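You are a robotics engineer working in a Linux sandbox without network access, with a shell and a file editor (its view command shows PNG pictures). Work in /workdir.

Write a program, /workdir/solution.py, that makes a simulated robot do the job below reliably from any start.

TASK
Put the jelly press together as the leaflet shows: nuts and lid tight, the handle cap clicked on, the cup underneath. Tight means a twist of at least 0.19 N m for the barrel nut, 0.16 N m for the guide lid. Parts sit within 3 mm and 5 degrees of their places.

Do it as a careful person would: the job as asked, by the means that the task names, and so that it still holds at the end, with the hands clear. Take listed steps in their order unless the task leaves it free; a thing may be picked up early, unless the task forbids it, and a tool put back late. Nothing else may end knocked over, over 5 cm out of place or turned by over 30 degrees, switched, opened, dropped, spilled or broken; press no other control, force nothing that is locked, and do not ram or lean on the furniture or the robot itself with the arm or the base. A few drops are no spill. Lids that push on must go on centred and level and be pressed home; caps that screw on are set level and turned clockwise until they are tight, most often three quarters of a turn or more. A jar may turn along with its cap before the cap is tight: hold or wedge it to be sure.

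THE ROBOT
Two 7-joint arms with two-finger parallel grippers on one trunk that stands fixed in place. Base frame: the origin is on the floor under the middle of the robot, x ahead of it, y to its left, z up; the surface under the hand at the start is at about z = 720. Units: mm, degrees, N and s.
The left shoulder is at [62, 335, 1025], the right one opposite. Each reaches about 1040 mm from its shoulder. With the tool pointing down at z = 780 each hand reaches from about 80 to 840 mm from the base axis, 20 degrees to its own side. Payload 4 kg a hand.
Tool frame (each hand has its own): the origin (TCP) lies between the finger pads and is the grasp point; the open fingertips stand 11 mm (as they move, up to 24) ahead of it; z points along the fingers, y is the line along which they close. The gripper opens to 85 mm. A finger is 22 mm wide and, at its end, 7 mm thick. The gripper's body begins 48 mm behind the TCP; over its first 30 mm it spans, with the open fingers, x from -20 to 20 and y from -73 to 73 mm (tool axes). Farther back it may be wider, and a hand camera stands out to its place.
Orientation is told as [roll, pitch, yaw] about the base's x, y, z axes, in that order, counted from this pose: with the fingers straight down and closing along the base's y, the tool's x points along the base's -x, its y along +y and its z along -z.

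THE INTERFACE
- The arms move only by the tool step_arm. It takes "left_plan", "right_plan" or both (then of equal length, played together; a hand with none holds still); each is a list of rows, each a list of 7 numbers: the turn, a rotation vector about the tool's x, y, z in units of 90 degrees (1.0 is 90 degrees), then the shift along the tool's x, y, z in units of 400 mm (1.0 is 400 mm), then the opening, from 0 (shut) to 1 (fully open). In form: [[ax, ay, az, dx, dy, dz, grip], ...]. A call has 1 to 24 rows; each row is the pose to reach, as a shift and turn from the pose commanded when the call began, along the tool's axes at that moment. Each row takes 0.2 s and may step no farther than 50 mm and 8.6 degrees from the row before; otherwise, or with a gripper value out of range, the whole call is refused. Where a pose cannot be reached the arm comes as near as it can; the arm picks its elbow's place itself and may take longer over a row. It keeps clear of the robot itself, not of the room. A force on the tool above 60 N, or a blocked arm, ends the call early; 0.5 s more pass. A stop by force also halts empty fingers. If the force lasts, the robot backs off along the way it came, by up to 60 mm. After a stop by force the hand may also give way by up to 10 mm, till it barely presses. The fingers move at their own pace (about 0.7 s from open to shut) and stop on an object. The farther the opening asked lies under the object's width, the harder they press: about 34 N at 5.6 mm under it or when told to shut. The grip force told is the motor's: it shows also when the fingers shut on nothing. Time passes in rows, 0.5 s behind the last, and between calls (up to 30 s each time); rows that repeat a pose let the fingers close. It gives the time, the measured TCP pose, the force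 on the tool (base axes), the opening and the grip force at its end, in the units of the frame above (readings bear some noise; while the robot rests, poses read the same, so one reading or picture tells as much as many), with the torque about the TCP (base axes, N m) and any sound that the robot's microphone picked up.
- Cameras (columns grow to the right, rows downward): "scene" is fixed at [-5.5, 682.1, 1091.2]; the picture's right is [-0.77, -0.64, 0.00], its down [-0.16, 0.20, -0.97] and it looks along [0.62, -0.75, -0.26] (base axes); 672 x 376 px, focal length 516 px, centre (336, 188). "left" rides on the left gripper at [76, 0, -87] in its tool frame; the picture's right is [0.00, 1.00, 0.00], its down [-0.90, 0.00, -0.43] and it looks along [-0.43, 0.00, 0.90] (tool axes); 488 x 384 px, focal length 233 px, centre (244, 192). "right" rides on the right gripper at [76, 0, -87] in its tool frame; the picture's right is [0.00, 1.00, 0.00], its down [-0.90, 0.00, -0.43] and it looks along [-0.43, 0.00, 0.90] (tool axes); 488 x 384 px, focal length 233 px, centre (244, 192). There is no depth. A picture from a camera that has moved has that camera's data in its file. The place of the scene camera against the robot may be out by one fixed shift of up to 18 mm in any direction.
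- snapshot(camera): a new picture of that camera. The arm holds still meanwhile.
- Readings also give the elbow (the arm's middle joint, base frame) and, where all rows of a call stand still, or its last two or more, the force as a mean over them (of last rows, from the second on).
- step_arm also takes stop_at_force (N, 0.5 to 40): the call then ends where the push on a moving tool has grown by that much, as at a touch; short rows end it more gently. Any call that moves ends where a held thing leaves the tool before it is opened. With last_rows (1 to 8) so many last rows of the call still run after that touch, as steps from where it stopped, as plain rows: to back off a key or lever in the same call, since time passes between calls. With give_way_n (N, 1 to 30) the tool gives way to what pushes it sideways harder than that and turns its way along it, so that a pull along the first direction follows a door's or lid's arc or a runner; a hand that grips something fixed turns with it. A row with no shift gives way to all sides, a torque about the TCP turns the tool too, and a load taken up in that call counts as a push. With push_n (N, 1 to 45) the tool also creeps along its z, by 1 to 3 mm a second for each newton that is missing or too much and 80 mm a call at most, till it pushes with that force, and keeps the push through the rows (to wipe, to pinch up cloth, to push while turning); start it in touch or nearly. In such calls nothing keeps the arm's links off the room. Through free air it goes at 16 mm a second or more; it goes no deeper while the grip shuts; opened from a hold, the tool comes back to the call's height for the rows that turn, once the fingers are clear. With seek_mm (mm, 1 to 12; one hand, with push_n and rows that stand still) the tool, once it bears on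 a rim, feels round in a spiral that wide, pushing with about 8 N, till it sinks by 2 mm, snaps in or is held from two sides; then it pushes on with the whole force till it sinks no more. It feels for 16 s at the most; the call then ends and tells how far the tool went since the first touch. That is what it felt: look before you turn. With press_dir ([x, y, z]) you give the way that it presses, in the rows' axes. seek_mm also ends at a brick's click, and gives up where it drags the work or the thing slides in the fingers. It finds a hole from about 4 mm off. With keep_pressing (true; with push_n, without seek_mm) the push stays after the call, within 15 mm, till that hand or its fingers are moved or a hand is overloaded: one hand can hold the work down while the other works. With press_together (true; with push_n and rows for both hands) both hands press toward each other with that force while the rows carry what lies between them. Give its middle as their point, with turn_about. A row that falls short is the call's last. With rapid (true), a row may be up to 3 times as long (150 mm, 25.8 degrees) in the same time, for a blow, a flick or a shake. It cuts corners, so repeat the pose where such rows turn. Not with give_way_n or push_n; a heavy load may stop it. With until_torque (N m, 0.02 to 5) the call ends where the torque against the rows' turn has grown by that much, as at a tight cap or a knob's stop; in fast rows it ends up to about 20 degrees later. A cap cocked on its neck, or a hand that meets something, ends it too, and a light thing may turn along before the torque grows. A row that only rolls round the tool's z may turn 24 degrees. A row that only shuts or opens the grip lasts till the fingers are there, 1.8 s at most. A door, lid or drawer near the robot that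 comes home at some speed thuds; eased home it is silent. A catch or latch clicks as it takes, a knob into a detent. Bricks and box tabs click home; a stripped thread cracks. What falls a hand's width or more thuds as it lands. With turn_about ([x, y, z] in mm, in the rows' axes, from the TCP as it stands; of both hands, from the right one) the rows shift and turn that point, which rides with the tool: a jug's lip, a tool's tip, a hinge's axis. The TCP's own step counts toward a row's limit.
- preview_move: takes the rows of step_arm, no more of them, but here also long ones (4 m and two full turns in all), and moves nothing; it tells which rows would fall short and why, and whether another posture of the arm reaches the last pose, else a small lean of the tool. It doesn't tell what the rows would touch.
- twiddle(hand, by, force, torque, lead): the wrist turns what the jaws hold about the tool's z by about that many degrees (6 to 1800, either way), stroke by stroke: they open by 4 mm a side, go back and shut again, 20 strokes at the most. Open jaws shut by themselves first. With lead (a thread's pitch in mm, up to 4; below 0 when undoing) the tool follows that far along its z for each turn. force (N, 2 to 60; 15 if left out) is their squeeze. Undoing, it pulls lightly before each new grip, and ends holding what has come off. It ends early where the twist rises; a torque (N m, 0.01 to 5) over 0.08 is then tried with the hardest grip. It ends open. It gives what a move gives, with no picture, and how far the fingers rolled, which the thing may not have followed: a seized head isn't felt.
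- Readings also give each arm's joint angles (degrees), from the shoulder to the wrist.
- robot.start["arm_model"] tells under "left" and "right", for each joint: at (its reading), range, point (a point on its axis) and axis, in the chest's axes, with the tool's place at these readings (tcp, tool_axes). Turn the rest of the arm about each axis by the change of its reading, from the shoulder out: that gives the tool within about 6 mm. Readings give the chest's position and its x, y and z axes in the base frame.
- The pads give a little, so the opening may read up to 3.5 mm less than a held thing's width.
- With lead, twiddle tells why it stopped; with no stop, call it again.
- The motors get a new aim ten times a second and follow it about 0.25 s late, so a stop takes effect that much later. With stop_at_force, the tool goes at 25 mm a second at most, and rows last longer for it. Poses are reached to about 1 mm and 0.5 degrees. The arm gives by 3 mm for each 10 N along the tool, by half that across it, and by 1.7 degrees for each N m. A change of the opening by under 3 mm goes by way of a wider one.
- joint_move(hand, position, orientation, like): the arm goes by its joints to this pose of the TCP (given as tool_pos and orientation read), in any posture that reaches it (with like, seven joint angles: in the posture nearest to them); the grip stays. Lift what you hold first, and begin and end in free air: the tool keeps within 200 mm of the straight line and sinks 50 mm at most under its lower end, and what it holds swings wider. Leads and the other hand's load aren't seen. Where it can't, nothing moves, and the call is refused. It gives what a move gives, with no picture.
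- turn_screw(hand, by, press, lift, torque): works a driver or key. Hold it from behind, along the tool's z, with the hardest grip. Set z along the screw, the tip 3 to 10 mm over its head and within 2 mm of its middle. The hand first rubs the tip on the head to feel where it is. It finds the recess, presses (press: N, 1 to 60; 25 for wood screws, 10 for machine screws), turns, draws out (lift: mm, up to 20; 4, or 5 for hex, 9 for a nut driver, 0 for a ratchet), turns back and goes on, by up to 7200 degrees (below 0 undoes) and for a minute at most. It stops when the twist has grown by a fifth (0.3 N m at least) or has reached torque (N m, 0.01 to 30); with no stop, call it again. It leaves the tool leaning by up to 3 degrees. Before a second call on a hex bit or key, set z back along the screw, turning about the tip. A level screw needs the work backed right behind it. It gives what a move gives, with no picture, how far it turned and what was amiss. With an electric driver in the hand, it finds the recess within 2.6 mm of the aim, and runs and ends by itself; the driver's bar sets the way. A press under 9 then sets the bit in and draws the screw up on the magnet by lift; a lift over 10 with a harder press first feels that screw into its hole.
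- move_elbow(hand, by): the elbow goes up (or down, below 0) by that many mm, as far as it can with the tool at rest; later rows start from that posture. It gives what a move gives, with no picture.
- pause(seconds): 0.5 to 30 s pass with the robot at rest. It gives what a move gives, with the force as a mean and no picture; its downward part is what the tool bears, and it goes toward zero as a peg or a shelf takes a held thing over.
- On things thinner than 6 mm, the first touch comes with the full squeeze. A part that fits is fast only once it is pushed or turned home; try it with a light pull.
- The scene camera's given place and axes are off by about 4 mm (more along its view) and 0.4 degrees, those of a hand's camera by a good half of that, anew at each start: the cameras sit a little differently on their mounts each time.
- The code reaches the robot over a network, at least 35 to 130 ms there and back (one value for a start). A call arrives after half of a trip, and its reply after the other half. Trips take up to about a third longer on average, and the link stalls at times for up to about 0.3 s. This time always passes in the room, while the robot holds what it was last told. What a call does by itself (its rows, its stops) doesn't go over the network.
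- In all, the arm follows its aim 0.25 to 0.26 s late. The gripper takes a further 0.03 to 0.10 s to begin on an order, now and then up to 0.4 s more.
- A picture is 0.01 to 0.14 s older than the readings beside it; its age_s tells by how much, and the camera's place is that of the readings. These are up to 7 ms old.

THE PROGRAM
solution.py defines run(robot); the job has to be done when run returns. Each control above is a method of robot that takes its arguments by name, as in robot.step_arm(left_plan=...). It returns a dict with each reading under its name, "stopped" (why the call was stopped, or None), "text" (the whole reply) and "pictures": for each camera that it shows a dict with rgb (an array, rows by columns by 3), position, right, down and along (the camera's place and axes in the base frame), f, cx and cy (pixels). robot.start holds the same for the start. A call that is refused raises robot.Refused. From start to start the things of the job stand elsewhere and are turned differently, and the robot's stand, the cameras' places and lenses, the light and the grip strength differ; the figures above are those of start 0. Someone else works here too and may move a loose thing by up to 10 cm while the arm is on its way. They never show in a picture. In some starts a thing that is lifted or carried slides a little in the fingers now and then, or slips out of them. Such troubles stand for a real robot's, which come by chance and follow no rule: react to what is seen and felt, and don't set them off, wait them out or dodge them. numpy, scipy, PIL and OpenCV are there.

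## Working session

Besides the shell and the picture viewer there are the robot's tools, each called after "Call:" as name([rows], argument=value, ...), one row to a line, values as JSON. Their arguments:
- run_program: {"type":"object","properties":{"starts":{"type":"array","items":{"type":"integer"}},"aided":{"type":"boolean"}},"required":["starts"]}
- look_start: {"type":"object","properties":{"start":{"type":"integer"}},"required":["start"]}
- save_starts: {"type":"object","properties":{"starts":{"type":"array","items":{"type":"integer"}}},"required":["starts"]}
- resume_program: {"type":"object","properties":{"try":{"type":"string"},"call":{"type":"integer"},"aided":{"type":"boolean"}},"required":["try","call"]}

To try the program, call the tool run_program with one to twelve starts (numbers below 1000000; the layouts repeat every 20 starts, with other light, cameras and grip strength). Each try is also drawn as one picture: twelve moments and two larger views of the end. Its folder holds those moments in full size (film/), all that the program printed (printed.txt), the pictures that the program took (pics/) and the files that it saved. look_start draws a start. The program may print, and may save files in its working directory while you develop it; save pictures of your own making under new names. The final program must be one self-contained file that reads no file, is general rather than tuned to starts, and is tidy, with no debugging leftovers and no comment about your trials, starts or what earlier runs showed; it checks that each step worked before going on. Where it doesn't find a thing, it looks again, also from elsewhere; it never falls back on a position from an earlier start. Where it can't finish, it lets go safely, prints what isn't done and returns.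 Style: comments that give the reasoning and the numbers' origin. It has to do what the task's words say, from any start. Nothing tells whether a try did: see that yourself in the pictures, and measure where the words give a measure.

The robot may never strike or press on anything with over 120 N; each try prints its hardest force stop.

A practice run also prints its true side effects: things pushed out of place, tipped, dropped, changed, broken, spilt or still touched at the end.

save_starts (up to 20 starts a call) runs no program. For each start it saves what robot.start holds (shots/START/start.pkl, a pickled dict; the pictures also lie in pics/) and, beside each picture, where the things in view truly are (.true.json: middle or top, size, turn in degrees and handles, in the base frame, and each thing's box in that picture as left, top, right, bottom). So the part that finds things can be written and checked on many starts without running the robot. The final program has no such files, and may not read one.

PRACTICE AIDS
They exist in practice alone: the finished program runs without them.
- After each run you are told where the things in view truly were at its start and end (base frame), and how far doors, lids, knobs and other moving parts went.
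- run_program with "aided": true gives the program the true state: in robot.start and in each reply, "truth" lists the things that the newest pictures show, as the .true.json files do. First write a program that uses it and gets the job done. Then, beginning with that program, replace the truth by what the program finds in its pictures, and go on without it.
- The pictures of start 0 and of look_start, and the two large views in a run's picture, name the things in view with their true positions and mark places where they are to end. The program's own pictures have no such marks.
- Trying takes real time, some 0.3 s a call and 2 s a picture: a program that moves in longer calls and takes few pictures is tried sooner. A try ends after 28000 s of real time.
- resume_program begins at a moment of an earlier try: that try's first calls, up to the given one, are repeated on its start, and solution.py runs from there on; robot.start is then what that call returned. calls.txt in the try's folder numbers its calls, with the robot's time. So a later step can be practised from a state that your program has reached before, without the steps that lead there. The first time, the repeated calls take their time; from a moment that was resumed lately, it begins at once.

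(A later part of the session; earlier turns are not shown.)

Call:
run_program(starts=[22,24,26,28,30,34,35,37,25,27,31,33], aided=true)

```text
start 22: the program ran to its end; ended at 919 s after 568 calls; force stops 0; side effects: none; picture: runs/018_start22/film.png
truly, at the start (base frame, mm): press stand middle [498.0, 74.0, 779.0], turned -89.0 degrees; catch cup middle [339.0, -88.0, 741.0], turned 26.0 degrees; press barrel middle [541.0, 232.0, 750.0], turned -21.0 degrees; pierced basket middle [318.0, 258.0, 753.0], turned 74.0 degrees; plunger middle [453.0, -137.0, 784.0], turned 152.0 degrees; handle bar middle [302.0, 128.0, 727.0], turned -11.0 degrees; barrel nut middle [477.0, -62.0, 728.0], turned 126.0 degrees; barrel nut middle [328.0, 59.0, 728.0], turned -113.0 degrees; guide lid middle [576.0, -77.0, 736.0], turned -104.0 degrees; handle cap middle [607.0, 114.0, 728.0], turned 149.0 degrees; address label middle [618.0, 376.0, 795.0], turned -90.0 degrees; red tape gun middle [421.0, 373.0, 749.0], turned 2.0 degrees; label feeder middle [651.0, 376.0, 757.0], turned -90.0 degrees; leaflet middle [747.0, 74.0, 853.0], turned -91.0 degrees
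truly, at the end (base frame, mm): press stand middle [498.0, 74.0, 779.0], turned -89.0 degrees; catch cup middle [339.0, -88.0, 741.0], turned 26.0 degrees; press barrel middle [487.0, 75.0, 822.0], turned -90.0 degrees; plunger middle [487.0, 75.0, 862.0], turned 165.0 degrees; handle bar middle [488.0, 74.0, 910.0], turned -89.0 degrees; barrel nut middle [488.0, 9.0, 830.0], turned 106.0 degrees; barrel nut middle [487.0, 139.0, 830.0], turned -107.0 degrees; guide lid middle [487.0, 75.0, 858.0], turned -94.0 degrees; handle cap middle [487.0, 75.0, 925.0], turned 139.0 degrees; red tape gun middle [421.0, 373.0, 749.0], turned 2.0 degrees; address label middle [618.0, 376.0, 795.0], turned -90.0 degrees; brown carton right wall middle [447.0, 546.0, 724.0], turned to 2.0 degrees (shut 90.0, open 0.0); brown carton back wall middle [447.0, 576.0, 731.0], turned to 178.0 degrees (shut 90.0, open 0.0); brown carton right bottom flap middle [325.0, 546.0, 724.0], turned to -0.0 degrees (shut 90.0, open 0.0); brown carton back bottom flap middle [321.0, 576.0, 731.0], turned to 0.0 degrees (shut 90.0, open 0.0); brown carton back top flap middle [572.0, 576.0, 731.0], turned to 0.0 degrees (shut 90.0, open 0.0)
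truly, parts that move: brown carton right wall turns from 90 (shut) to 0 (open) degrees: 2 at the start, 2 to 2 on the way, 2 at the end; brown carton back wall turns from 90 (shut) to 0 (open) degrees: 178 at the start, 178 to 178 on the way, 178 at the end; brown carton right top flap turns from 90 (shut) to 0 (open) degrees: -0 at the start, -0 to -0 on the way, -0 at the end; brown carton right bottom flap turns from 90 (shut) to 0 (open) degrees: -0 at the start, -0 to -0 on the way, -0 at the end; brown carton back bottom flap turns from 90 (shut) to 0 (open) degrees: 0 at the start, 0 to 0 on the way, 0 at the end; brown carton back top flap turns from 90 (shut) to 0 (open) degrees: 0 at the start, 0 to 0 on the way, 0 at the end
letting go: the arm fell short
letting go: the arm fell short
letting go: the arm fell short
letting go: the arm fell short
Not done: cap, cup

start 24: the program ran to its end; ended at 965 s after 546 calls; force stops 0; side effects: none; picture: runs/018_start24/film.png
truly, at the start (base frame, mm): press stand middle [450.0, 18.0, 779.0], turned -90.0 degrees; catch cup middle [282.0, -120.0, 741.0], turned 91.0 degrees; press barrel middle [489.0, 183.0, 750.0], turned 177.0 degrees; pierced basket middle [278.0, 202.0, 753.0], turned 161.0 degrees; plunger middle [449.0, -110.0, 784.0], turned -29.0 degrees; handle bar middle [289.0, 99.0, 727.0], turned -53.0 degrees; barrel nut middle [257.0, 15.0, 728.0], turned 165.0 degrees; barrel nut middle [302.0, 18.0, 728.0], turned -75.0 degrees; guide lid middle [579.0, -114.0, 736.0], turned 0.0 degrees; handle cap middle [205.0, 31.0, 728.0], turned 53.0 degrees; address label middle [568.0, 326.0, 795.0], turned -90.0 degrees; label feeder middle [601.0, 326.0, 757.0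], turned -90.0 degrees; red tape gun middle [371.0, 323.0, 749.0], turned 2.0 degrees; leaflet middle [733.0, 27.0, 853.0], turned -89.0 degrees; brown carton right top flap middle [518.0, 496.0, 724.0], turned to -0.0 degrees (shut 90.0, open 0.0); brown carton right wall middle [397.0, 496.0, 724.0], turned to 2.0 degrees (shut 90.0, open 0.0)
truly, at the end (base frame, mm): press stand middle [450.0, 18.0, 779.0], turned -90.0 degrees; catch cup middle [282.0, -120.0, 741.0], turned 91.0 degrees; press barrel middle [440.0, 17.0, 822.0], turned 90.0 degrees; plunger middle [440.0, 18.0, 862.0], turned -17.0 degrees; handle bar middle [440.0, 17.0, 910.0], turned -90.0 degrees; barrel nut middle [440.0, -47.0, 830.0], turned 151.0 degrees; barrel nut middle [440.0, 83.0, 830.0], turned -94.0 degrees; guide lid middle [440.0, 17.0, 858.0], turned 12.0 degrees; handle cap middle [440.0, 18.0, 925.0], turned 23.0 degrees; address label middle [568.0, 326.0, 795.0], turned -90.0 degrees; brown carton back wall middle [397.0, 526.0, 731.0], turned to 178.0 degrees (shut 90.0, open 0.0); brown carton back top flap middle [522.0, 526.0, 731.0], turned to 0.0 degrees (shut 90.0, open 0.0); red tape gun middle [371.0, 323.0, 749.0], turned 2.0 degrees; brown carton back bottom flap middle [271.0, 526.0, 731.0], turned to 0.0 degrees (shut 90.0, open 0.0); label feeder middle [601.0, 326.0, 757.0], turned -90.0 degrees; brown carton left wall middle [397.0, 696.0, 728.0], turned to 2.0 degrees (shut 90.0, open 0.0)
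truly, parts that move: brown carton right top flap turns from 90 (shut) to 0 (open) degrees: -0 at the start, -0 to -0 on the way, -0 at the end; brown carton right wall turns from 90 (shut) to 0 (open) degrees: 2 at the start, 2 to 2 on the way, 2 at the end; brown carton back top flap turns from 90 (shut) to 0 (open) degrees: 0 at the start, 0 to 0 on the way, 0 at the end; brown carton back wall turns from 90 (shut) to 0 (open) degrees: 178 at the start, 178 to 178 on the way, 178 at the end; brown carton back bottom flap turns from 90 (shut) to 0 (open) degrees: 0 at the start, 0 to 0 on the way, 0 at the end; brown carton right bottom flap turns from 90 (shut) to 0 (open) degrees: -0 at the start, -0 to -0 on the way, -0 at the end; brown carton left wall turns from 90 (shut) to 0 (open) degrees: 2 at the start, 2 to 2 on the way, 2 at the end
letting go: the arm fell short
carrying the basket: stopped in row 7 (right hand): the held thing left the tool; the commanded pose is now the measured one
letting go: the arm fell short
letting go: the arm fell short
letting go: the arm fell short
letting go: the arm fell short
Not done: cap, cup

start 26: the program ran to its end; ended at 939 s after 550 calls; force stops 0; side effects: none; picture: runs/018_start26/film.png
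truly, at the start (base frame, mm): press stand middle [539.0, 11.0, 779.0], turned -97.0 degrees; catch cup middle [360.0, -147.0, 741.0], turned -94.0 degrees; press barrel middle [548.0, 176.0, 750.0], turned -19.0 degrees; pierced basket middle [345.0, 26.0, 753.0], turned -166.0 degrees; plunger middle [473.0, -158.0, 784.0], turned -12.0 degrees; handle bar middle [351.0, 193.0, 727.0], turned -125.0 degrees; barrel nut middle [387.0, 98.0, 728.0], turned -39.0 degrees; barrel nut middle [314.0, 94.0, 728.0], turned 88.0 degrees; guide lid middle [554.0, -142.0, 736.0], turned -65.0 degrees; handle cap middle [269.0, 167.0, 728.0], turned -164.0 degrees; address label middle [618.0, 326.0, 795.0], turned -90.0 degrees; red tape gun middle [421.0, 323.0, 749.0], turned 2.0 degrees; label feeder middle [651.0, 326.0, 757.0], turned -90.0 degrees; leaflet middle [761.0, 32.0, 853.0], turned -89.0 degrees; brown carton right wall middle [447.0, 496.0, 724.0], turned to 2.0 degrees (shut 90.0, open 0.0); brown carton right top flap middle [568.0, 496.0, 724.0], turned to -0.0 degrees (shut 90.0, open 0.0)
truly, at the end (base frame, mm): press stand middle [539.0, 11.0, 779.0], turned -97.0 degrees; catch cup middle [360.0, -147.0, 741.0], turned -94.0 degrees; press barrel middle [528.0, 13.0, 822.0], turned -97.0 degrees; plunger middle [529.0, 13.0, 862.0], turned 20.0 degrees; handle bar middle [528.0, 13.0, 910.0], turned -96.0 degrees; barrel nut middle [537.0, 76.0, 830.0], turned -61.0 degrees; barrel nut middle [521.0, -53.0, 830.0], turned 65.0 degrees; guide lid middle [528.0, 13.0, 858.0], turned -40.0 degrees; handle cap middle [529.0, 13.0, 925.0], turned 158.0 degrees; brown carton back wall middle [447.0, 526.0, 731.0], turned to 178.0 degrees (shut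 90.0, open 0.0); red tape gun middle [421.0, 323.0, 749.0], turned 2.0 degrees; address label middle [618.0, 326.0, 795.0], turned -90.0 degrees; brown carton back bottom flap middle [321.0, 526.0, 731.0], turned to 0.0 degrees (shut 90.0, open 0.0); brown carton right bottom flap middle [325.0, 496.0, 724.0], turned to -0.0 degrees (shut 90.0, open 0.0); brown carton back top flap middle [572.0, 526.0, 731.0], turned to 0.0 degrees (shut 90.0, open 0.0); brown carton left wall middle [447.0, 696.0, 728.0], turned to 2.0 degrees (shut 90.0, open 0.0)
truly, parts that move: brown carton right wall turns from 90 (shut) to 0 (open) degrees: 2 at the start, 2 to 2 on the way, 2 at the end; brown carton right top flap turns from 90 (shut) to 0 (open) degrees: -0 at the start, -0 to -0 on the way, -0 at the end; brown carton back wall turns from 90 (shut) to 0 (open) degrees: 178 at the start, 178 to 178 on the way, 178 at the end; brown carton back bottom flap turns from 90 (shut) to 0 (open) degrees: 0 at the start, 0 to 0 on the way, 0 at the end; brown carton right bottom flap turns from 90 (shut) to 0 (open) degrees: -0 at the start, -0 to -0 on the way, -0 at the end; brown carton back top flap turns from 90 (shut) to 0 (open) degrees: 0 at the start, 0 to 0 on the way, 0 at the end; brown carton left wall turns from 90 (shut) to 0 (open) degrees: 2 at the start, 2 to 2 on the way, 2 at the end
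letting go: the arm fell short
letting go: the arm fell short
letting go: the arm fell short
letting go: the arm fell short
Not done: cap, cup

start 28: the program ran to its end; ended at 1022 s after 569 calls; force stops 0; side effects: none; picture: runs/018_start28/film.png
truly, at the start (base frame, mm): press stand middle [450.0, 68.0, 779.0], turned -90.0 degrees; catch cup middle [296.0, -53.0, 741.0], turned 153.0 degrees; press barrel middle [514.0, 214.0, 750.0], turned 6.0 degrees; pierced basket middle [353.0, 238.0, 753.0], turned -129.0 degrees; plunger middle [384.0, -107.0, 784.0], turned -11.0 degrees; handle bar middle [218.0, -26.0, 727.0], turned -92.0 degrees; barrel nut middle [259.0, 152.0, 728.0], turned -61.0 degrees; barrel nut middle [566.0, -38.0, 728.0], turned 127.0 degrees; guide lid middle [489.0, -87.0, 736.0], turned -162.0 degrees; handle cap middle [329.0, 81.0, 728.0], turned 101.0 degrees; address label middle [568.0, 376.0, 795.0], turned -90.0 degrees; label feeder middle [601.0, 376.0, 757.0], turned -90.0 degrees; red tape gun middle [371.0, 373.0, 749.0], turned 2.0 degrees; brown carton right top flap middle [518.0, 546.0, 724.0], turned to -0.0 degrees (shut 90.0, open 0.0); brown carton back top flap middle [522.0, 576.0, 731.0], turned to 0.0 degrees (shut 90.0, open 0.0); leaflet middle [719.0, 82.0, 853.0], turned -92.0 degrees
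truly, at the end (base frame, mm): press stand middle [450.0, 68.0, 779.0], turned -90.0 degrees; catch cup middle [296.0, -53.0, 741.0], turned 153.0 degrees; press barrel middle [440.0, 67.0, 822.0], turned -89.0 degrees; plunger middle [440.0, 68.0, 862.0], turned 11.0 degrees; handle bar middle [330.0, 47.0, 729.0], turned -99.0 degrees; barrel nut middle [440.0, 133.0, 830.0], turned -96.0 degrees; barrel nut middle [440.0, 3.0, 830.0], turned 89.0 degrees; guide lid middle [440.0, 67.0, 858.0], turned -152.0 degrees; handle cap middle [313.0, 83.0, 728.0], turned 106.0 degrees; address label middle [568.0, 376.0, 795.0], turned -90.0 degrees; red tape gun middle [371.0, 373.0, 749.0], turned 2.0 degrees; brown carton back wall middle [397.0, 576.0, 731.0], turned to 178.0 degrees (shut 90.0, open 0.0); brown carton back top flap middle [522.0, 576.0, 731.0], turned to 0.0 degrees (shut 90.0, open 0.0); label feeder middle [601.0, 376.0, 757.0], turned -90.0 degrees; brown carton left top flap middle [518.0, 746.0, 728.0], turned to 0.0 degrees (shut 90.0, open 0.0); leaflet middle [748.0, 666.0, 853.0], turned -90.0 degrees
truly, parts that move: brown carton right top flap turns from 90 (shut) to 0 (open) degrees: -0 at the start, -0 to -0 on the way, -0 at the end; brown carton back top flap turns from 90 (shut) to 0 (open) degrees: 0 at the start, 0 to 0 on the way, 0 at the end; brown carton right wall turns from 90 (shut) to 0 (open) degrees: 2 at the start, 2 to 2 on the way, 2 at the end; brown carton back wall turns from 90 (shut) to 0 (open) degrees: 178 at the start, 178 to 178 on the way, 178 at the end; brown carton left top flap turns from 90 (shut) to 0 (open) degrees: 0 at the start, 0 to 0 on the way, 0 at the end; brown carton right bottom flap turns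 from 90 (shut) to 0 (open) degrees: -0 at the start, -0 to -0 on the way, -0 at the end; brown carton back bottom flap turns from 90 (shut) to 0 (open) degrees: 0 at the start, 0 to 0 on the way, 0 at the end
carrying the bar: stopped in row 15 (left hand): the held thing left the tool; the commanded pose is now the measured one
the fingers read 14 mm on the bar
the bar is no longer where it was
the bar is no longer where it was
Not done: bar, cap, cup

start 30: the program ran to its end; ended at 968 s after 586 calls; force stops 0; side effects: none; picture: runs/018_start30/film.png
truly, at the start (base frame, mm): press stand middle [561.0, -25.0, 779.0], turned -93.0 degrees; catch cup middle [358.0, -179.0, 741.0], turned 154.0 degrees; press barrel middle [548.0, 135.0, 750.0], turned 5.0 degrees; pierced basket middle [407.0, 88.0, 753.0], turned -110.0 degrees; plunger middle [450.0, -219.0, 784.0], turned -37.0 degrees; handle bar middle [343.0, -52.0, 727.0], turned -87.0 degrees; barrel nut middle [656.0, -197.0, 728.0], turned -21.0 degrees; barrel nut middle [562.0, -148.0, 728.0], turned -3.0 degrees; guide lid middle [554.0, -210.0, 736.0], turned 170.0 degrees; handle cap middle [398.0, 161.0, 728.0], turned 134.0 degrees; red tape gun middle [471.0, 273.0, 749.0], turned 2.0 degrees; address label middle [668.0, 276.0, 795.0], turned -90.0 degrees
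truly, at the end (base frame, mm): press stand middle [561.0, -25.0, 779.0], turned -93.0 degrees; catch cup middle [358.0, -179.0, 741.0], turned 154.0 degrees; press barrel middle [551.0, -24.0, 822.0], turned -93.0 degrees; plunger middle [552.0, -24.0, 862.0], turned -26.0 degrees; handle bar middle [551.0, -24.0, 910.0], turned -93.0 degrees; barrel nut middle [547.0, -90.0, 830.0], turned -38.0 degrees; barrel nut middle [555.0, 40.0, 830.0], turned -1.0 degrees; guide lid middle [551.0, -24.0, 858.0], turned -161.0 degrees; handle cap middle [552.0, -24.0, 925.0], turned 98.0 degrees; brown carton back wall middle [497.0, 476.0, 731.0], turned to 178.0 degrees (shut 90.0, open 0.0); brown carton back bottom flap middle [371.0, 476.0, 731.0], turned to 0.0 degrees (shut 90.0, open 0.0); brown carton front bottom flap middle [371.0, 616.0, 722.0], turned to 0.0 degrees (shut 90.0, open 0.0); brown carton left wall middle [497.0, 646.0, 728.0], turned to 2.0 degrees (shut 90.0, open 0.0); red tape gun middle [471.0, 273.0, 749.0], turned 2.0 degrees; brown carton back top flap middle [622.0, 476.0, 731.0], turned to 0.0 degrees (shut 90.0, open 0.0); brown carton left bottom flap middle [375.0, 646.0, 728.0], turned to 0.0 degrees (shut 90.0, open 0.0)
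truly, parts that move: brown carton right bottom flap turns from 90 (shut) to 0 (open) degrees: -0 at the start, -0 to -0 on the way, -0 at the end; brown carton right wall turns from 90 (shut) to 0 (open) degrees: 2 at the start, 2 to 2 on the way, 2 at the end; brown carton back top flap turns from 90 (shut) to 0 (open) degrees: 0 at the start, 0 to 0 on the way, 0 at the end; brown carton back wall turns from 90 (shut) to 0 (open) degrees: 178 at the start, 178 to 178 on the way, 178 at the end; brown carton back bottom flap turns from 90 (shut) to 0 (open) degrees: 0 at the start, 0 to 0 on the way, 0 at the end; brown carton front bottom flap turns from 90 (shut) to 0 (open) degrees: 0 at the start, 0 to 0 on the way, 0 at the end; brown carton right top flap turns from 90 (shut) to 0 (open) degrees: -0 at the start, -0 to -0 on the way, -0 at the end; brown carton left wall turns from 90 (shut) to 0 (open) degrees: 2 at the start, 2 to 2 on the way, 2 at the end
the nut is no longer where it was
carrying the bar: stopped in row 13 (right hand): the held thing left the tool; the commanded pose is now the measured one
letting go: the arm fell short
letting go: the arm fell short
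letting go: the arm fell short
letting go: the arm fell short
Not done: cap, cup

start 34: the program ran to its end; ended at 333 s after 169 calls; force stops 0; side effects: none; picture: runs/018_start34/film.png
truly, at the start (base frame, mm): press stand middle [468.0, -52.0, 779.0], turned -77.0 degrees; catch cup middle [395.0, -223.0, 741.0], turned -89.0 degrees; press barrel middle [564.0, 123.0, 750.0], turned 17.0 degrees; pierced basket middle [368.0, 107.0, 753.0], turned 41.0 degrees; plunger middle [622.0, -24.0, 784.0], turned -20.0 degrees; handle bar middle [297.0, -123.0, 727.0], turned 125.0 degrees; barrel nut middle [312.0, -21.0, 728.0], turned 136.0 degrees; barrel nut middle [604.0, -92.0, 728.0], turned -143.0 degrees; guide lid middle [580.0, -203.0, 736.0], turned -105.0 degrees; handle cap middle [290.0, 133.0, 728.0], turned 117.0 degrees; red tape gun middle [421.0, 273.0, 749.0], turned 2.0 degrees; address label middle [618.0, 276.0, 795.0], turned -90.0 degrees; label feeder middle [651.0, 276.0, 757.0], turned -90.0 degrees; brown carton right wall middle [447.0, 446.0, 724.0], turned to 2.0 degrees (shut 90.0, open 0.0); brown carton right bottom flap middle [325.0, 446.0, 724.0], turned to -0.0 degrees (shut 90.0, open 0.0); brown carton back wall middle [447.0, 476.0, 731.0], turned to 178.0 degrees (shut 90.0, open 0.0)
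truly, at the end (base frame, mm): press stand middle [468.0, -52.0, 779.0], turned -77.0 degrees; catch cup middle [395.0, -223.0, 741.0], turned -89.0 degrees; press barrel middle [490.0, 155.0, 745.0], turned -10.0 degrees; pierced basket middle [368.0, 107.0, 753.0], turned 41.0 degrees; plunger middle [622.0, -24.0, 784.0], turned -20.0 degrees; handle bar middle [297.0, -123.0, 727.0], turned 125.0 degrees; barrel nut middle [312.0, -21.0, 728.0], turned 136.0 degrees; barrel nut middle [604.0, -92.0, 728.0], turned -143.0 degrees; guide lid middle [580.0, -203.0, 736.0], turned -105.0 degrees; handle cap middle [290.0, 133.0, 728.0], turned 117.0 degrees; brown carton back wall middle [447.0, 476.0, 731.0], turned to 178.0 degrees (shut 90.0, open 0.0); brown carton back bottom flap middle [321.0, 476.0, 731.0], turned to 0.0 degrees (shut 90.0, open 0.0); brown carton back top flap middle [572.0, 476.0, 731.0], turned to 0.0 degrees (shut 90.0, open 0.0); brown carton right bottom flap middle [325.0, 446.0, 724.0], turned to -0.0 degrees (shut 90.0, open 0.0); red tape gun middle [421.0, 273.0, 749.0], turned 2.0 degrees; brown carton left wall middle [447.0, 646.0, 728.0], turned to 2.0 degrees (shut 90.0, open 0.0)
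truly, parts that move: brown carton right wall turns from 90 (shut) to 0 (open) degrees: 2 at the start, 2 to 2 on the way, 2 at the end; brown carton right bottom flap turns from 90 (shut) to 0 (open) degrees: -0 at the start, -0 to -0 on the way, -0 at the end; brown carton back wall turns from 90 (shut) to 0 (open) degrees: 178 at the start, 178 to 178 on the way, 178 at the end; brown carton back top flap turns from 90 (shut) to 0 (open) degrees: 0 at the start, 0 to 0 on the way, 0 at the end; brown carton right top flap turns from 90 (shut) to 0 (open) degrees: -0 at the start, -0 to -0 on the way, -0 at the end; brown carton back bottom flap turns from 90 (shut) to 0 (open) degrees: 0 at the start, 0 to 0 on the way, 0 at the end; brown carton left wall turns from 90 (shut) to 0 (open) degrees: 2 at the start, 2 to 2 on the way, 2 at the end
the barrel is no longer where it was
carrying the barrel: stopped in row 8 (left hand): the held thing left the tool; the commanded pose is now the measured one
the barrel cannot be found
the barrel cannot be found
Not done: barrel, nut, nut, basket, plunger, lid, bar, cap, cup

start 35: the program ran to its end; ended at 927 s after 557 calls; force stops 0; side effects: none; picture: runs/018_start35/film.png
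truly, at the start (base frame, mm): press stand middle [454.0, 3.0, 779.0], turned -85.0 degrees; catch cup middle [257.0, -144.0, 741.0], turned 46.0 degrees; press barrel middle [519.0, 189.0, 750.0], turned 6.0 degrees; pierced basket middle [304.0, 177.0, 753.0], turned 150.0 degrees; plunger middle [378.0, -140.0, 784.0], turned 68.0 degrees; handle bar middle [276.0, -22.0, 727.0], turned 0.0 degrees; barrel nut middle [369.0, 139.0, 728.0], turned 72.0 degrees; barrel nut middle [588.0, -50.0, 728.0], turned 127.0 degrees; guide lid middle [523.0, -141.0, 736.0], turned 12.0 degrees; handle cap middle [571.0, 81.0, 728.0], turned -20.0 degrees; address label middle [568.0, 326.0, 795.0], turned -90.0 degrees; red tape gun middle [371.0, 323.0, 749.0], turned 2.0 degrees; label feeder middle [601.0, 326.0, 757.0], turned -90.0 degrees
truly, at the end (base frame, mm): press stand middle [454.0, 3.0, 779.0], turned -86.0 degrees; catch cup middle [257.0, -144.0, 741.0], turned 46.0 degrees; press barrel middle [445.0, 2.0, 822.0], turned -86.0 degrees; plunger middle [445.0, 2.0, 862.0], turned 100.0 degrees; handle bar middle [444.0, 2.0, 910.0], turned 95.0 degrees; barrel nut middle [439.0, 67.0, 830.0], turned 42.0 degrees; barrel nut middle [450.0, -62.0, 830.0], turned 94.0 degrees; guide lid middle [445.0, 2.0, 858.0], turned 28.0 degrees; handle cap middle [445.0, 2.0, 925.0], turned -25.0 degrees; address label middle [568.0, 326.0, 795.0], turned -90.0 degrees; brown carton back wall middle [397.0, 526.0, 731.0], turned to 178.0 degrees (shut 90.0, open 0.0); brown carton back top flap middle [522.0, 526.0, 731.0], turned to 0.0 degrees (shut 90.0, open 0.0); red tape gun middle [371.0, 323.0, 749.0], turned 2.0 degrees; brown carton back bottom flap middle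 [271.0, 526.0, 731.0], turned to 0.0 degrees (shut 90.0, open 0.0); brown carton right bottom flap middle [275.0, 496.0, 724.0], turned to -0.0 degrees (shut 90.0, open 0.0); label feeder middle [601.0, 326.0, 757.0], turned -90.0 degrees
truly, parts that move: brown carton right top flap turns from 90 (shut) to 0 (open) degrees: -0 at the start, -0 to -0 on the way, -0 at the end; brown carton back top flap turns from 90 (shut) to 0 (open) degrees: 0 at the start, 0 to 0 on the way, 0 at the end; brown carton right wall turns from 90 (shut) to 0 (open) degrees: 2 at the start, 2 to 2 on the way, 2 at the end; brown carton back wall turns from 90 (shut) to 0 (open) degrees: 178 at the start, 178 to 178 on the way, 178 at the end; brown carton right bottom flap turns from 90 (shut) to 0 (open) degrees: -0 at the start, -0 to -0 on the way, -0 at the end; brown carton back bottom flap turns from 90 (shut) to 0 (open) degrees: 0 at the start, 0 to 0 on the way, 0 at the end
letting go: the arm fell short
letting go: the arm fell short
letting go: the arm fell short
letting go: the arm fell short
Not done: cap, cup

start 37: the program ran to its end; ended at 982 s after 591 calls; force stops 0; side effects: none; picture: runs/018_start37/film.png
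truly, at the start (base frame, mm): press stand middle [500.0, 68.0, 779.0], turned -90.0 degrees; catch cup middle [338.0, -46.0, 741.0], turned 52.0 degrees; press barrel middle [522.0, 246.0, 750.0], turned 1.0 degrees; pierced basket middle [387.0, 216.0, 753.0], turned -136.0 degrees; plunger middle [507.0, -115.0, 784.0], turned -98.0 degrees; handle bar middle [308.0, 240.0, 727.0], turned 90.0 degrees; barrel nut middle [636.0, 137.0, 728.0], turned -113.0 degrees; barrel nut middle [441.0, -111.0, 728.0], turned -78.0 degrees; guide lid middle [602.0, -89.0, 736.0], turned -8.0 degrees; handle cap middle [319.0, 133.0, 728.0], turned 166.0 degrees; red tape gun middle [421.0, 373.0, 749.0], turned 2.0 degrees; address label middle [618.0, 376.0, 795.0], turned -90.0 degrees; leaflet middle [783.0, 82.0, 853.0], turned -93.0 degrees; label feeder middle [651.0, 376.0, 757.0], turned -90.0 degrees
truly, at the end (base frame, mm): press stand middle [500.0, 68.0, 779.0], turned -90.0 degrees; catch cup middle [338.0, -46.0, 741.0], turned 52.0 degrees; press barrel middle [491.0, 68.0, 822.0], turned -90.0 degrees; plunger middle [491.0, 68.0, 862.0], turned -62.0 degrees; handle bar middle [491.0, 68.0, 910.0], turned 90.0 degrees; barrel nut middle [491.0, 133.0, 830.0], turned -150.0 degrees; barrel nut middle [490.0, 3.0, 830.0], turned -106.0 degrees; guide lid middle [491.0, 68.0, 858.0], turned 2.0 degrees; handle cap middle [491.0, 68.0, 925.0], turned 155.0 degrees; red tape gun middle [421.0, 373.0, 749.0], turned 2.0 degrees; address label middle [618.0, 376.0, 795.0], turned -90.0 degrees; brown carton back wall middle [447.0, 576.0, 731.0], turned to 178.0 degrees (shut 90.0, open 0.0); brown carton right bottom flap middle [325.0, 546.0, 724.0],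 turned to -0.0 degrees (shut 90.0, open 0.0); brown carton back bottom flap middle [321.0, 576.0, 731.0], turned to 0.0 degrees (shut 90.0, open 0.0); brown carton back top flap middle [572.0, 576.0, 731.0], turned to 0.0 degrees (shut 90.0, open 0.0); label feeder middle [651.0, 376.0, 757.0], turned -90.0 degrees
truly, parts that move: brown carton right wall turns from 90 (shut) to 0 (open) degrees: 2 at the start, 2 to 2 on the way, 2 at the end; brown carton back wall turns from 90 (shut) to 0 (open) degrees: 178 at the start, 178 to 178 on the way, 178 at the end; brown carton right top flap turns from 90 (shut) to 0 (open) degrees: -0 at the start, -0 to -0 on the way, -0 at the end; brown carton right bottom flap turns from 90 (shut) to 0 (open) degrees: -0 at the start, -0 to -0 on the way, -0 at the end; brown carton back bottom flap turns from 90 (shut) to 0 (open) degrees: 0 at the start, 0 to 0 on the way, 0 at the end; brown carton back top flap turns from 90 (shut) to 0 (open) degrees: 0 at the start, 0 to 0 on the way, 0 at the end
carrying the basket: stopped in row 2 (left hand): the held thing left the tool; the commanded pose is now the measured one
letting go: the arm fell short
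letting go: the arm fell short
letting go: the arm fell short
letting go: the arm fell short
Not done: cap, cup

start 25: the program ran to its end; ended at 943 s after 525 calls; force stops 0; side effects: none; picture: runs/018_start25/film.png
truly, at the start (base frame, mm): press stand middle [544.0, 57.0, 779.0], turned 179.0 degrees; catch cup middle [314.0, -35.0, 741.0], turned -4.0 degrees; press barrel middle [575.0, 223.0, 750.0], turned -27.0 degrees; pierced basket middle [378.0, 113.0, 753.0], turned 146.0 degrees; plunger middle [404.0, -53.0, 784.0], turned 56.0 degrees; handle bar middle [284.0, 91.0, 727.0], turned -94.0 degrees; barrel nut middle [355.0, 202.0, 728.0], turned 45.0 degrees; barrel nut middle [437.0, -119.0, 728.0], turned -57.0 degrees; guide lid middle [588.0, -83.0, 736.0], turned 35.0 degrees; handle cap middle [308.0, 229.0, 728.0], turned -38.0 degrees; address label middle [618.0, 376.0, 795.0], turned -90.0 degrees; red tape gun middle [421.0, 373.0, 749.0], turned 2.0 degrees; label feeder middle [651.0, 376.0, 757.0], turned -90.0 degrees; brown carton right wall middle [447.0, 546.0, 724.0], turned to 2.0 degrees (shut 90.0, open 0.0); brown carton right top flap middle [568.0, 546.0, 724.0], turned to -0.0 degrees (shut 90.0, open 0.0); brown carton back wall middle [447.0, 576.0, 731.0], turned to 178.0 degrees (shut 90.0, open 0.0)
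truly, at the end (base frame, mm): press stand middle [544.0, 57.0, 779.0], turned 179.0 degrees; catch cup middle [314.0, -35.0, 741.0], turned -4.0 degrees; press barrel middle [544.0, 67.0, 822.0], turned -1.0 degrees; plunger middle [544.0, 67.0, 862.0], turned 74.0 degrees; handle bar middle [544.0, 67.0, 910.0], turned -1.0 degrees; barrel nut middle [479.0, 69.0, 830.0], turned 16.0 degrees; barrel nut middle [609.0, 66.0, 830.0], turned -62.0 degrees; guide lid middle [544.0, 67.0, 858.0], turned 41.0 degrees; handle cap middle [544.0, 67.0, 926.0], turned -59.0 degrees; red tape gun middle [421.0, 373.0, 749.0], turned 2.0 degrees; address label middle [618.0, 376.0, 795.0], turned -90.0 degrees; brown carton right wall middle [447.0, 546.0, 724.0], turned to 2.0 degrees (shut 90.0, open 0.0); brown carton back wall middle [447.0, 576.0, 731.0], turned to 178.0 degrees (shut 90.0, open 0.0); brown carton right bottom flap middle [325.0, 546.0, 724.0], turned to -0.0 degrees (shut 90.0, open 0.0); brown carton back bottom flap middle [321.0, 576.0, 731.0], turned to 0.0 degrees (shut 90.0, open 0.0); brown carton back top flap middle [572.0, 576.0, 731.0], turned to 0.0 degrees (shut 90.0, open 0.0)
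truly, parts that move: brown carton right wall turns from 90 (shut) to 0 (open) degrees: 2 at the start, 2 to 2 on the way, 2 at the end; brown carton right top flap turns from 90 (shut) to 0 (open) degrees: -0 at the start, -0 to -0 on the way, -0 at the end; brown carton back wall turns from 90 (shut) to 0 (open) degrees: 178 at the start, 178 to 178 on the way, 178 at the end; brown carton right bottom flap turns from 90 (shut) to 0 (open) degrees: -0 at the start, -0 to -0 on the way, -0 at the end; brown carton back bottom flap turns from 90 (shut) to 0 (open) degrees: 0 at the start, 0 to 0 on the way, 0 at the end; brown carton back top flap turns from 90 (shut) to 0 (open) degrees: 0 at the start, 0 to 0 on the way, 0 at the end
letting go: the arm fell short
letting go: the arm fell short
letting go: the arm fell short
letting go: the arm fell short
Not done: cap, cup

start 27: the program ran to its end; ended at 916 s after 539 calls; force stops 0; side effects: none; picture: runs/018_start27/film.png
truly, at the start (base frame, mm): press stand middle [500.0, 18.0, 779.0], turned -90.0 degrees; catch cup middle [330.0, -124.0, 741.0], turned 126.0 degrees; press barrel middle [534.0, 182.0, 750.0], turned 154.0 degrees; pierced basket middle [334.0, 170.0, 753.0], turned -30.0 degrees; plunger middle [494.0, -154.0, 784.0], turned 76.0 degrees; handle bar middle [351.0, -7.0, 727.0], turned 25.0 degrees; barrel nut middle [360.0, 79.0, 728.0], turned -25.0 degrees; barrel nut middle [419.0, 185.0, 728.0], turned 60.0 degrees; guide lid middle [576.0, -155.0, 736.0], turned 85.0 degrees; handle cap middle [420.0, -172.0, 728.0], turned -33.0 degrees; red tape gun middle [421.0, 323.0, 749.0], turned 2.0 degrees; address label middle [618.0, 326.0, 795.0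], turned -90.0 degrees; label feeder middle [651.0, 326.0, 757.0], turned -90.0 degrees
truly, at the end (base frame, mm): press stand middle [500.0, 18.0, 779.0], turned -90.0 degrees; catch cup middle [330.0, -124.0, 741.0], turned 126.0 degrees; press barrel middle [491.0, 19.0, 822.0], turned 90.0 degrees; plunger middle [491.0, 19.0, 862.0], turned 89.0 degrees; handle bar middle [490.0, 18.0, 910.0], turned 90.0 degrees; barrel nut middle [490.0, -47.0, 830.0], turned -50.0 degrees; barrel nut middle [490.0, 83.0, 830.0], turned 24.0 degrees; guide lid middle [491.0, 19.0, 858.0], turned 115.0 degrees; handle cap middle [491.0, 19.0, 925.0], turned -25.0 degrees; brown carton back wall middle [447.0, 526.0, 731.0], turned to 178.0 degrees (shut 90.0, open 0.0); red tape gun middle [421.0, 323.0, 749.0], turned 2.0 degrees; address label middle [618.0, 326.0, 795.0], turned -90.0 degrees; brown carton back top flap middle [572.0, 526.0, 731.0], turned to 0.0 degrees (shut 90.0, open 0.0); brown carton left wall middle [447.0, 696.0, 728.0], turned to 2.0 degrees (shut 90.0, open 0.0); label feeder middle [651.0, 326.0, 757.0], turned -90.0 degrees; brown carton left top flap middle [568.0, 696.0, 728.0], turned to 0.0 degrees (shut 90.0, open 0.0)
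truly, parts that move: brown carton right top flap turns from 90 (shut) to 0 (open) degrees: -0 at the start, -0 to -0 on the way, -0 at the end; brown carton right wall turns from 90 (shut) to 0 (open) degrees: 2 at the start, 2 to 2 on the way, 2 at the end; brown carton back wall turns from 90 (shut) to 0 (open) degrees: 178 at the start, 178 to 178 on the way, 178 at the end; brown carton back bottom flap turns from 90 (shut) to 0 (open) degrees: 0 at the start, 0 to 0 on the way, 0 at the end; brown carton right bottom flap turns from 90 (shut) to 0 (open) degrees: -0 at the start, -0 to -0 on the way, -0 at the end; brown carton back top flap turns from 90 (shut) to 0 (open) degrees: 0 at the start, 0 to 0 on the way, 0 at the end; brown carton left wall turns from 90 (shut) to 0 (open) degrees: 2 at the start, 2 to 2 on the way, 2 at the end; brown carton left top flap turns from 90 (shut) to 0 (open) degrees: 0 at the start, 0 to 0 on the way, 0 at the end
the nut is no longer where it was
letting go: the arm fell short
letting go: the arm fell short
letting go: the arm fell short
letting go: the arm fell short
Not done: cap, cup

start 31: the program ran to its end; ended at 948 s after 567 calls; force stops 0; side effects: none; picture: runs/018_start31/film.png
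truly, at the start (base frame, mm): press stand middle [584.0, 99.0, 779.0], turned -90.0 degrees; catch cup middle [436.0, -40.0, 741.0], turned 33.0 degrees; press barrel middle [588.0, -42.0, 750.0], turned -6.0 degrees; pierced basket middle [454.0, 175.0, 753.0], turned 178.0 degrees; plunger middle [733.0, -14.0, 784.0], turned 27.0 degrees; handle bar middle [558.0, 267.0, 727.0], turned 9.0 degrees; barrel nut middle [397.0, 139.0, 728.0], turned -67.0 degrees; barrel nut middle [644.0, 305.0, 728.0], turned 174.0 degrees; guide lid middle [668.0, 234.0, 736.0], turned -96.0 degrees; handle cap middle [477.0, 238.0, 728.0], turned -141.0 degrees; red tape gun middle [521.0, 423.0, 749.0], turned 2.0 degrees; address label middle [718.0, 426.0, 795.0], turned -90.0 degrees
truly, at the end (base frame, mm): press stand middle [584.0, 99.0, 779.0], turned -90.0 degrees; catch cup middle [436.0, -40.0, 741.0], turned 33.0 degrees; press barrel middle [574.0, 98.0, 822.0], turned -89.0 degrees; plunger middle [574.0, 99.0, 862.0], turned 39.0 degrees; handle bar middle [573.0, 98.0, 910.0], turned -90.0 degrees; barrel nut middle [574.0, 34.0, 830.0], turned -110.0 degrees; barrel nut middle [574.0, 164.0, 830.0], turned 151.0 degrees; guide lid middle [574.0, 98.0, 858.0], turned -110.0 degrees; handle cap middle [574.0, 99.0, 925.0], turned -150.0 degrees; red tape gun middle [521.0, 423.0, 749.0], turned 2.0 degrees; address label middle [718.0, 426.0, 795.0], turned -90.0 degrees
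truly, parts that move: brown carton right bottom flap turns from 90 (shut) to 0 (open) degrees: -0 at the start, -0 to -0 on the way, -0 at the end; brown carton right wall turns from 90 (shut) to 0 (open) degrees: 2 at the start, 2 to 2 on the way, 2 at the end; brown carton back bottom flap turns from 90 (shut) to 0 (open) degrees: 0 at the start, 0 to 0 on the way, 0 at the end; brown carton back wall turns from 90 (shut) to 0 (open) degrees: 178 at the start, 178 to 178 on the way, 178 at the end; brown carton right top flap turns from 90 (shut) to 0 (open) degrees: -0 at the start, -0 to -0 on the way, -0 at the end; brown carton back top flap turns from 90 (shut) to 0 (open) degrees: 0 at the start, 0 to 0 on the way, 0 at the end
the barrel is no longer where it was
letting go: the arm fell short
letting go: the arm fell short
letting go: the arm fell short
letting go: the arm fell short
Not done: cap, cup

start 33: the program ran to its end; ended at 922 s after 532 calls; force stops 0; side effects: none; picture: runs/018_start33/film.png
truly, at the start (base frame, mm): press stand middle [628.0, 130.0, 779.0], turned -88.0 degrees; catch cup middle [469.0, -30.0, 741.0], turned -90.0 degrees; press barrel middle [641.0, 297.0, 750.0], turned 1.0 degrees; pierced basket middle [435.0, 310.0, 753.0], turned -167.0 degrees; plunger middle [503.0, 49.0, 784.0], turned -66.0 degrees; handle bar middle [416.0, 66.0, 727.0], turned 95.0 degrees; barrel nut middle [504.0, 305.0, 728.0], turned -34.0 degrees; barrel nut middle [616.0, -48.0, 728.0], turned 112.0 degrees; guide lid middle [700.0, -15.0, 736.0], turned -178.0 degrees; handle cap middle [505.0, 151.0, 728.0], turned -88.0 degrees; red tape gun middle [521.0, 423.0, 749.0], turned 2.0 degrees; address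 label middle [718.0, 426.0, 795.0], turned -90.0 degrees; brown carton right bottom flap middle [425.0, 596.0, 724.0], turned to -0.0 degrees (shut 90.0, open 0.0); brown carton right wall middle [547.0, 596.0, 724.0], turned to 2.0 degrees (shut 90.0, open 0.0); brown carton back bottom flap middle [421.0, 626.0, 731.0], turned to 0.0 degrees (shut 90.0, open 0.0); brown carton back wall middle [547.0, 626.0, 731.0], turned to 178.0 degrees (shut 90.0, open 0.0)
truly, at the end (base frame, mm): press stand middle [627.0, 130.0, 779.0], turned -88.0 degrees; catch cup middle [469.0, -30.0, 741.0], turned -90.0 degrees; press barrel middle [617.0, 129.0, 822.0], turned -89.0 degrees; plunger middle [618.0, 129.0, 862.0], turned -55.0 degrees; handle bar middle [617.0, 128.0, 910.0], turned 92.0 degrees; barrel nut middle [615.0, 194.0, 830.0], turned -65.0 degrees; barrel nut middle [620.0, 64.0, 830.0], turned 95.0 degrees; guide lid middle [617.0, 129.0, 858.0], turned -167.0 degrees; handle cap middle [618.0, 129.0, 925.0], turned -79.0 degrees; red tape gun middle [521.0, 423.0, 749.0], turned 2.0 degrees; brown carton right bottom flap middle [425.0, 596.0, 724.0], turned to -0.0 degrees (shut 90.0, open 0.0); brown carton back bottom flap middle [421.0, 626.0, 731.0], turned to 0.0 degrees (shut 90.0, open 0.0); brown carton back wall middle [547.0, 626.0, 731.0], turned to 178.0 degrees (shut 90.0, open 0.0); address label middle [718.0, 426.0, 795.0], turned -90.0 degrees
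truly, parts that move: brown carton right bottom flap turns from 90 (shut) to 0 (open) degrees: -0 at the start, -0 to -0 on the way, -0 at the end; brown carton right wall turns from 90 (shut) to 0 (open) degrees: 2 at the start, 2 to 2 on the way, 2 at the end; brown carton back bottom flap turns from 90 (shut) to 0 (open) degrees: 0 at the start, 0 to 0 on the way, 0 at the end; brown carton back wall turns from 90 (shut) to 0 (open) degrees: 178 at the start, 178 to 178 on the way, 178 at the end; brown carton right top flap turns from 90 (shut) to 0 (open) degrees: -0 at the start, -0 to -0 on the way, -0 at the end; brown carton back top flap turns from 90 (shut) to 0 (open) degrees: 0 at the start, 0 to 0 on the way, 0 at the end
letting go: the arm fell short
letting go: the arm fell short
letting go: the arm fell short
letting go: the arm fell short
Not done: cap, cup
```

```bash
cd /workdir && grep -v '  pic' runs/018_start22/log.txt | tail -32 | cut -c1-250 | head -24; grep -v '  pic' runs/018_start24/log.txt | grep -B4 -A8 -m2 TROUBLE | cut -c1-250;  grep -h 'SHORT' runs/018_start*/log.txt | cut -c1-200 | awk 'NR%4==1'; grep -h 'untwist\|preview\|gone' runs/018_start*/log.txt | cut -c1-200
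```

```text
  674   seated bar 0.72 -0.1 err[-0.  -0.2 -0.1] yaw-0.5 tilt1
  674 cap left at [607. 113. 720.] yaw 30 to 21 pitch 10 [  9.5  33.4 -35.9  79.2  19.4  73.6  43.2]
  679   sees cap 0.58 [-0.  0.  0.] err[-0.3 -0.8  0. ]
  685   sees cap 0.47 [-0.  -0.1  0. ] err[-0.4 -0.9  0. ]
  686   grip 19.7 25.6 [-1.2  0.  30.1]
  691   hold 0.29 0.36 shift [-0.1 -0.  -1.1] turn [ 0.   0.5 -0. ] true err[-0.2  0.6  1. ] slid err[-0.2  0.6 -0.1]
  691   stand 0.64 0.7 err[-0.7  0.6  0.5] yaw-0.3 was err[-0.3  0.1  0.5] yaw-0.4
  699   lowered cap short 0.3 xy [-0.3  0.7] [0.  0.  1.4] stopped in row 7 (left hand): the force on the tool changed by as much
  702   seated cap 0.59 -0.0 err[ 0.5 -0.9  1. ]
  711   touch -1.4
  713 press 15 {} None {'stopped': None, 'time': 712.7, 'heard': 'snap'}
  714 SHORT [488.2  74.4 966.6] [488.  73. 977.] 0 [  2.   39.  -51.9  81.   31.1  74.8 104. ] []
  714 TROUBLE letting go: the arm fell short [('left', array([488.2,  74.4, 966.6]), 0.2), ('right', array([ 439.3, -478.2, 1077.9]), 85.3)]
  723   touch -0.7
  725 press 15 {} None {'stopped': None, 'time': 724.9}
  726 SHORT [486.6  73.7 967.9] [488.  73. 976.] 0 [  1.9  38.9 -51.9  80.9  30.4  75.  104.3] []
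  726 TROUBLE letting go: the arm fell short [('left', array([486.6,  73.7, 967.9]), 0.1), ('right', array([ 439.4, -478.1, 1077.9]), 85.3)]
  754 stand [0.53, 0.32, 0.31, 0.27] [487.66394062  73.9628018  720.        ] -89.22053331104256
  802 stand 0.66 err[-0.7  0.1  0.5] yaw-0.3 [array([-0.8 ,  2.41,  0.04,  0.19,  0.05,  0.05]), array([-3.34,  0.53, -1.12, -0.19, -0.12,  0.03])]
  802 found cup 0.65 [326. -65. 720.] err[-1.3 -0.7  0. ] yaw-0.7
  813   touch -2.6
  814 press 15 {} None {'stopped': None, 'time': 814.2}
  815 SHORT [486.9  72.7 967.6] [488.  73. 976.] 0 [  36.5   29.1    8.9   82.5   -4.6   68.6 -130.8] []
  815 TROUBLE letting go: the arm fell short [('left', array([486.9,  72.7, 967.6]), 0.1), ('right', array([ 437.3, -480.1, 1082.8]), 85.3)]
  156   lowered nut short 9.6 xy [ 0.9 -0. ] [0.  0.2 0.9] stopped in row 5 (left hand): the force on the tool changed by as much
  175 press 6 {'seek_mm': 4} None {'stopped': None, 'time': 174.7, 'the left tool went since the first touch': [-0.2, 0.1, -0.9]}
  176   lowered nut short -0.8 xy [-0.  0.] [ 9.9 -4.5  4.4] 
  178 SHORT [433.7  86.9 874.3] [440.  83. 878.] 1 [  7.6  36.3 -38.9  99.5  27.   54.6  82.9] []
  178 TROUBLE letting go: the arm fell short [('left', array([433.7,  86.9, 874.3]), 37.4), ('right', array([ 439.9, -479.9, 1081. ]), 85.1)]
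  195   stroke 264 -86 81 0.73 24.0 [-1.7  1.3  0. ]  [110.0, -360.0]
  206   stroke 242 -67 81 1.41 24.6 [-0.3  0.2 -1. ]  [110.0, -360.0]
  217   stroke 241 -66 79 2.07 24.4 [-1.3 -0.1  0. ]  [110.0, -360.0]
  229   stroke 239 -64 82 2.74 23.9 [-3.8 -2.   0.3]  [110.0, -360.0]
  242   stroke 244 -69 84 3.42 24.8 [1.  2.3 0.8]  [100.0, -360.0]
  254   stroke 240 -65 80 4.09 24.7 [ 1.5 -0.4  0. ]  [110.0, -360.0]
  265   stroke 241 -66 82 4.75 24.1 [ 0.3  3.  -0.6]  [110.0, -360.0]
  277   stroke 240 -65 80 5.42 24.2 [ 2.2  1.5 -0.4]  [110.0, -360.0]
--
  478 basket right at [278. 202. 720.] yaw 180 to 150 pitch 0 [ -4.6  13.3  22.3  85.5  -5.   82.  -62.8]
  488   sees basket 0.76 [ 0.5 -0.3  0. ] err[ 0.3 -0.1  0.5]
  495   sees basket 0.71 [-0.4 -0.4  0. ] err[-0.1 -0.5  0.5]
  497   grip 42.7 36.8 [-0.2  0.  74.1]
  499 TROUBLE carrying the basket: stopped in row 7 (right hand): the held thing left the tool; the commanded pose is now the measured one [('left', array([ 439.4,  480.5, 1079.8]), 84.9), ('right', array([342.4, 129.9, 872.3]), 0.0)]
  519 found basket 0.8 [291. 177. 720.] err[ 0.1 -0.6  0.5]
  519 basket right at [291. 177. 720.] yaw 120 to 90 pitch 0 [  62.4   37.5    3.7   72.     6.4   75.8 -123. ]
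  524   sees basket 0.8 [ 0.4 -0.3  0. ] err[ 0.6 -0.9  0.5]
  530   sees basket 0.72 [ 0.3 -0.8  0. ] err[ 0.9 -1.7  0.5]
  532   grip 42.0 36.6 [ 0.5 -0.  75.2]
  536   hold 0.51 0.68 shift [0.1 0.  1.7] turn [-0.  -0.1 -0. ] true err[-0.4 -1.1 -0.2] slid err[-0.4 -1.1  1.5]
  536   stand 0.66 0.4 err[ 0.2 -0.1  0.5] yaw-0.0 was err[-0.1 -0.2  0.5] yaw-0.0
  546   lowered basket short -2.5 xy [ 0.  -0.5] [ 0.7 -0.9 -2.6] 
  714 SHORT [488.2  74.4 966.6] [488.  73. 977.] 0 [  2.   39.  -51.9  81.   31.1  74.8 104. ] []
  178 SHORT [433.7  86.9 874.3] [440.  83. 878.] 1 [  7.6  36.3 -38.9  99.5  27.   54.6  82.9] []
  958 SHORT [440.   18.1 968.4] [441.  17. 976.] 0 [ 78.6  45.   75.7  85.1 -43.7  83.7 -97.8] []
  936 SHORT [544.5  67.4 968.7] [545.  67. 978.] 0 [  56.1   44.4   57.2   71.   -36.1   82.7 -109.6] []
  931 SHORT [529.4  12.7 965.5] [530.  13. 977.] 0 [  56.7   43.7   47.8   67.4  -31.2   81.2 -113.7] []
  909 SHORT [490.7  18.3 966.2] [491.  18. 977.] 1 [  45.7   34.1   17.8   75.1  -10.5   72.5 -126.2] []
  960 SHORT [551.2 -24.4 965.9] [552. -25. 976.] 1 [  57.1   51.4   56.    55.8  -40.4   89.4 -112.7] []
  942 SHORT [573.7  99.  966. ] [573.  98. 977.] 1 [  38.5   39.5   28.4   67.6  -18.    77.1 -122.5] []
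  916 SHORT [618.8 129.1 965.7] [619. 129. 977.] 0 [  29.3   43.4   21.5   58.5  -14.5   80.7 -125.8] []
  919 SHORT [443.8   1.5 967.1] [445.   1. 977.] 1 [  53.8   31.1   22.    80.9  -11.8   70.6 -124.7] []
  975 SHORT [489.5  68.3 968.6] [490.  68. 977.] 0 [  67.6   43.1   69.1   82.5  -40.2   81.7 -101.5] []
   22 untwisted left [ 440.3  479.9 1080.4] [-19.2  13.4   3.   84.7  -0.5  82.  -67.6]
  386   gone lid 0.0 err[ 64.  -18.2   0. ]
  791   gone cap 0.06 err[15.3 -2.3  0. ]
```

```bash
cd /workdir && grep -v '  pic' runs/018_start24/log.txt | grep -B6 -m1 'short 9.6' | cut -c1-250; awk '$2>150 && $2<180' runs/018_start24/calls.txt; grep -h 'lowered' runs/018_start*/log.txt | awk '{print $3, $5}' | sort | awk '{a[$1]=a[$1]" "$2} END{for(k in a) print k, a[k]}'; grep -h ' touch \|press 15' runs/018_start*/log.txt | grep -B1 snap | grep touch | awk '{print $3}' | tr '\n' ' '; grep -c snap runs/018_start*/log.txt | tr '\n' ' '
cat > solution.py <<'EOF'
import numpy as np
def run(robot):
    def show(t,r): print(t, r['left_tool_pos'], r['left_orientation'], r['left_wrist_force'], r['left_gripper_width'], r['time'], r['stopped'])
    show('start',robot.start)
    still=[[0,0,0,0,0,0,0]]*10
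    r=robot.step_arm(left_plan=still,push_n=8,give_way_n=1); show('push+give',r); print([l for l in r['text'].splitlines() if not l.startswith(('left_','right_','chest'))])
    r=robot.step_arm(left_plan=still[:3]); show('still',r)
    r=robot.step_arm(left_plan=still,give_way_n=1); show('give',r)
    r=robot.step_arm(left_plan=still[:3]); show('still',r)
    r=robot.step_arm(left_plan=[[0,0,0,0,0,0,.45]]*3); show('open',r)
    r=robot.step_arm(left_plan=[[0,0,0,0,0,-k*8/400,.45] for k in (1,2,3)]); show('up24',r)
EOF
```

```text
  132 nut left at [302.  18. 720.] yaw 30 to 40 pitch 0 [ 19.3  36.7 -32.8  89.   22.   60.8  62.2]
  136   sees nut 0.69 [ 0.3 -0.   0. ] err[ 0.4 -0.4  0. ]
  144   sees nut 0.65 [0.6 0.4 0. ] err[1. 0. 0.]
  145   grip 24.3 36.9 [-0.7  0.  27.6]
  148   hold 0.42 0.42 shift [0.3 0.  0.1] turn [-0.  -1.9 -0. ] true err[ 0.5  0.3 -0.2] tilt1 slid err[ 0.5  0.3 -0.1] tilt1
  148   stand 0.78 0.5 err[-0.1  0.4  0.5] yaw-0.0 was err[-0.1 -0.2  0.5] yaw-0.0
  156   lowered nut short 9.6 xy [ 0.9 -0. ] [0.  0.2 0.9] stopped in row 5 (left hand): the force on the tool changed by as much
85 151.6 s step_arm
86 152.4 s step_arm
87 153.2 s step_arm
88 154.0 s step_arm
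89 154.8 s step_arm
90 156.3 s step_arm
91 174.7 s step_arm
92 175.5 s step_arm
93 177.0 s step_arm
94 178.2 s step_arm
95 179.2 s step_arm
barrel  -0.0 -0.1 -0.2 -0.3 -1.0 0.1 0.1 0.2 0.3 0.5 1.9
cap  -0.2 -0.2 -0.3 -0.4 -0.4 -0.5 -0.5 0.3 0.3 0.6
basket  -1.1 -1.3 -1.4 -1.7 -1.8 -1.8 -1.8 -2.2 -2.5 -2.8 -3.0
nut  -0.1 -0.1 -0.1 -0.2 -0.2 -0.3 -0.4 -0.8 -0.8 -1.0 -1.0 0.0 0.0 0.1 0.2 0.2 0.3 0.3 0.3 0.4 0.4 0.6 10.0 8.7 9.3 9.5 9.5 9.6 9.6 9.7
lid  -0.0 -0.2 -0.4 0.1 0.1 0.2 0.3 1.0 1.1 1.4 1.7
plunger  -0.2 0.3 0.3 0.4 0.4 0.4 0.4 0.4 0.5 0.6 0.7
bar  -0.1 -0.2 -0.2 -0.2 -0.4 -0.6 -1.5 0.2 0.9 2.7
-1.4 -1.4 -1.4 -1.3 -1.5 -0.8 -1.4 -1.6 -1.4 runs/018_start22/log.txt:1 runs/018_start24/log.txt:1 runs/018_start25/log.txt:0 runs/018_start26/log.txt:1 runs/018_start27/log.txt:1 runs/018_start28/log.txt:0 runs/018_start30/log.txt:1 runs/018_start31/log.txt:1 runs/018_start33/log.txt:1 runs/018_start34/log.txt:0 runs/018_start35/log.txt:1 runs/018_start37/log.txt:1 
```

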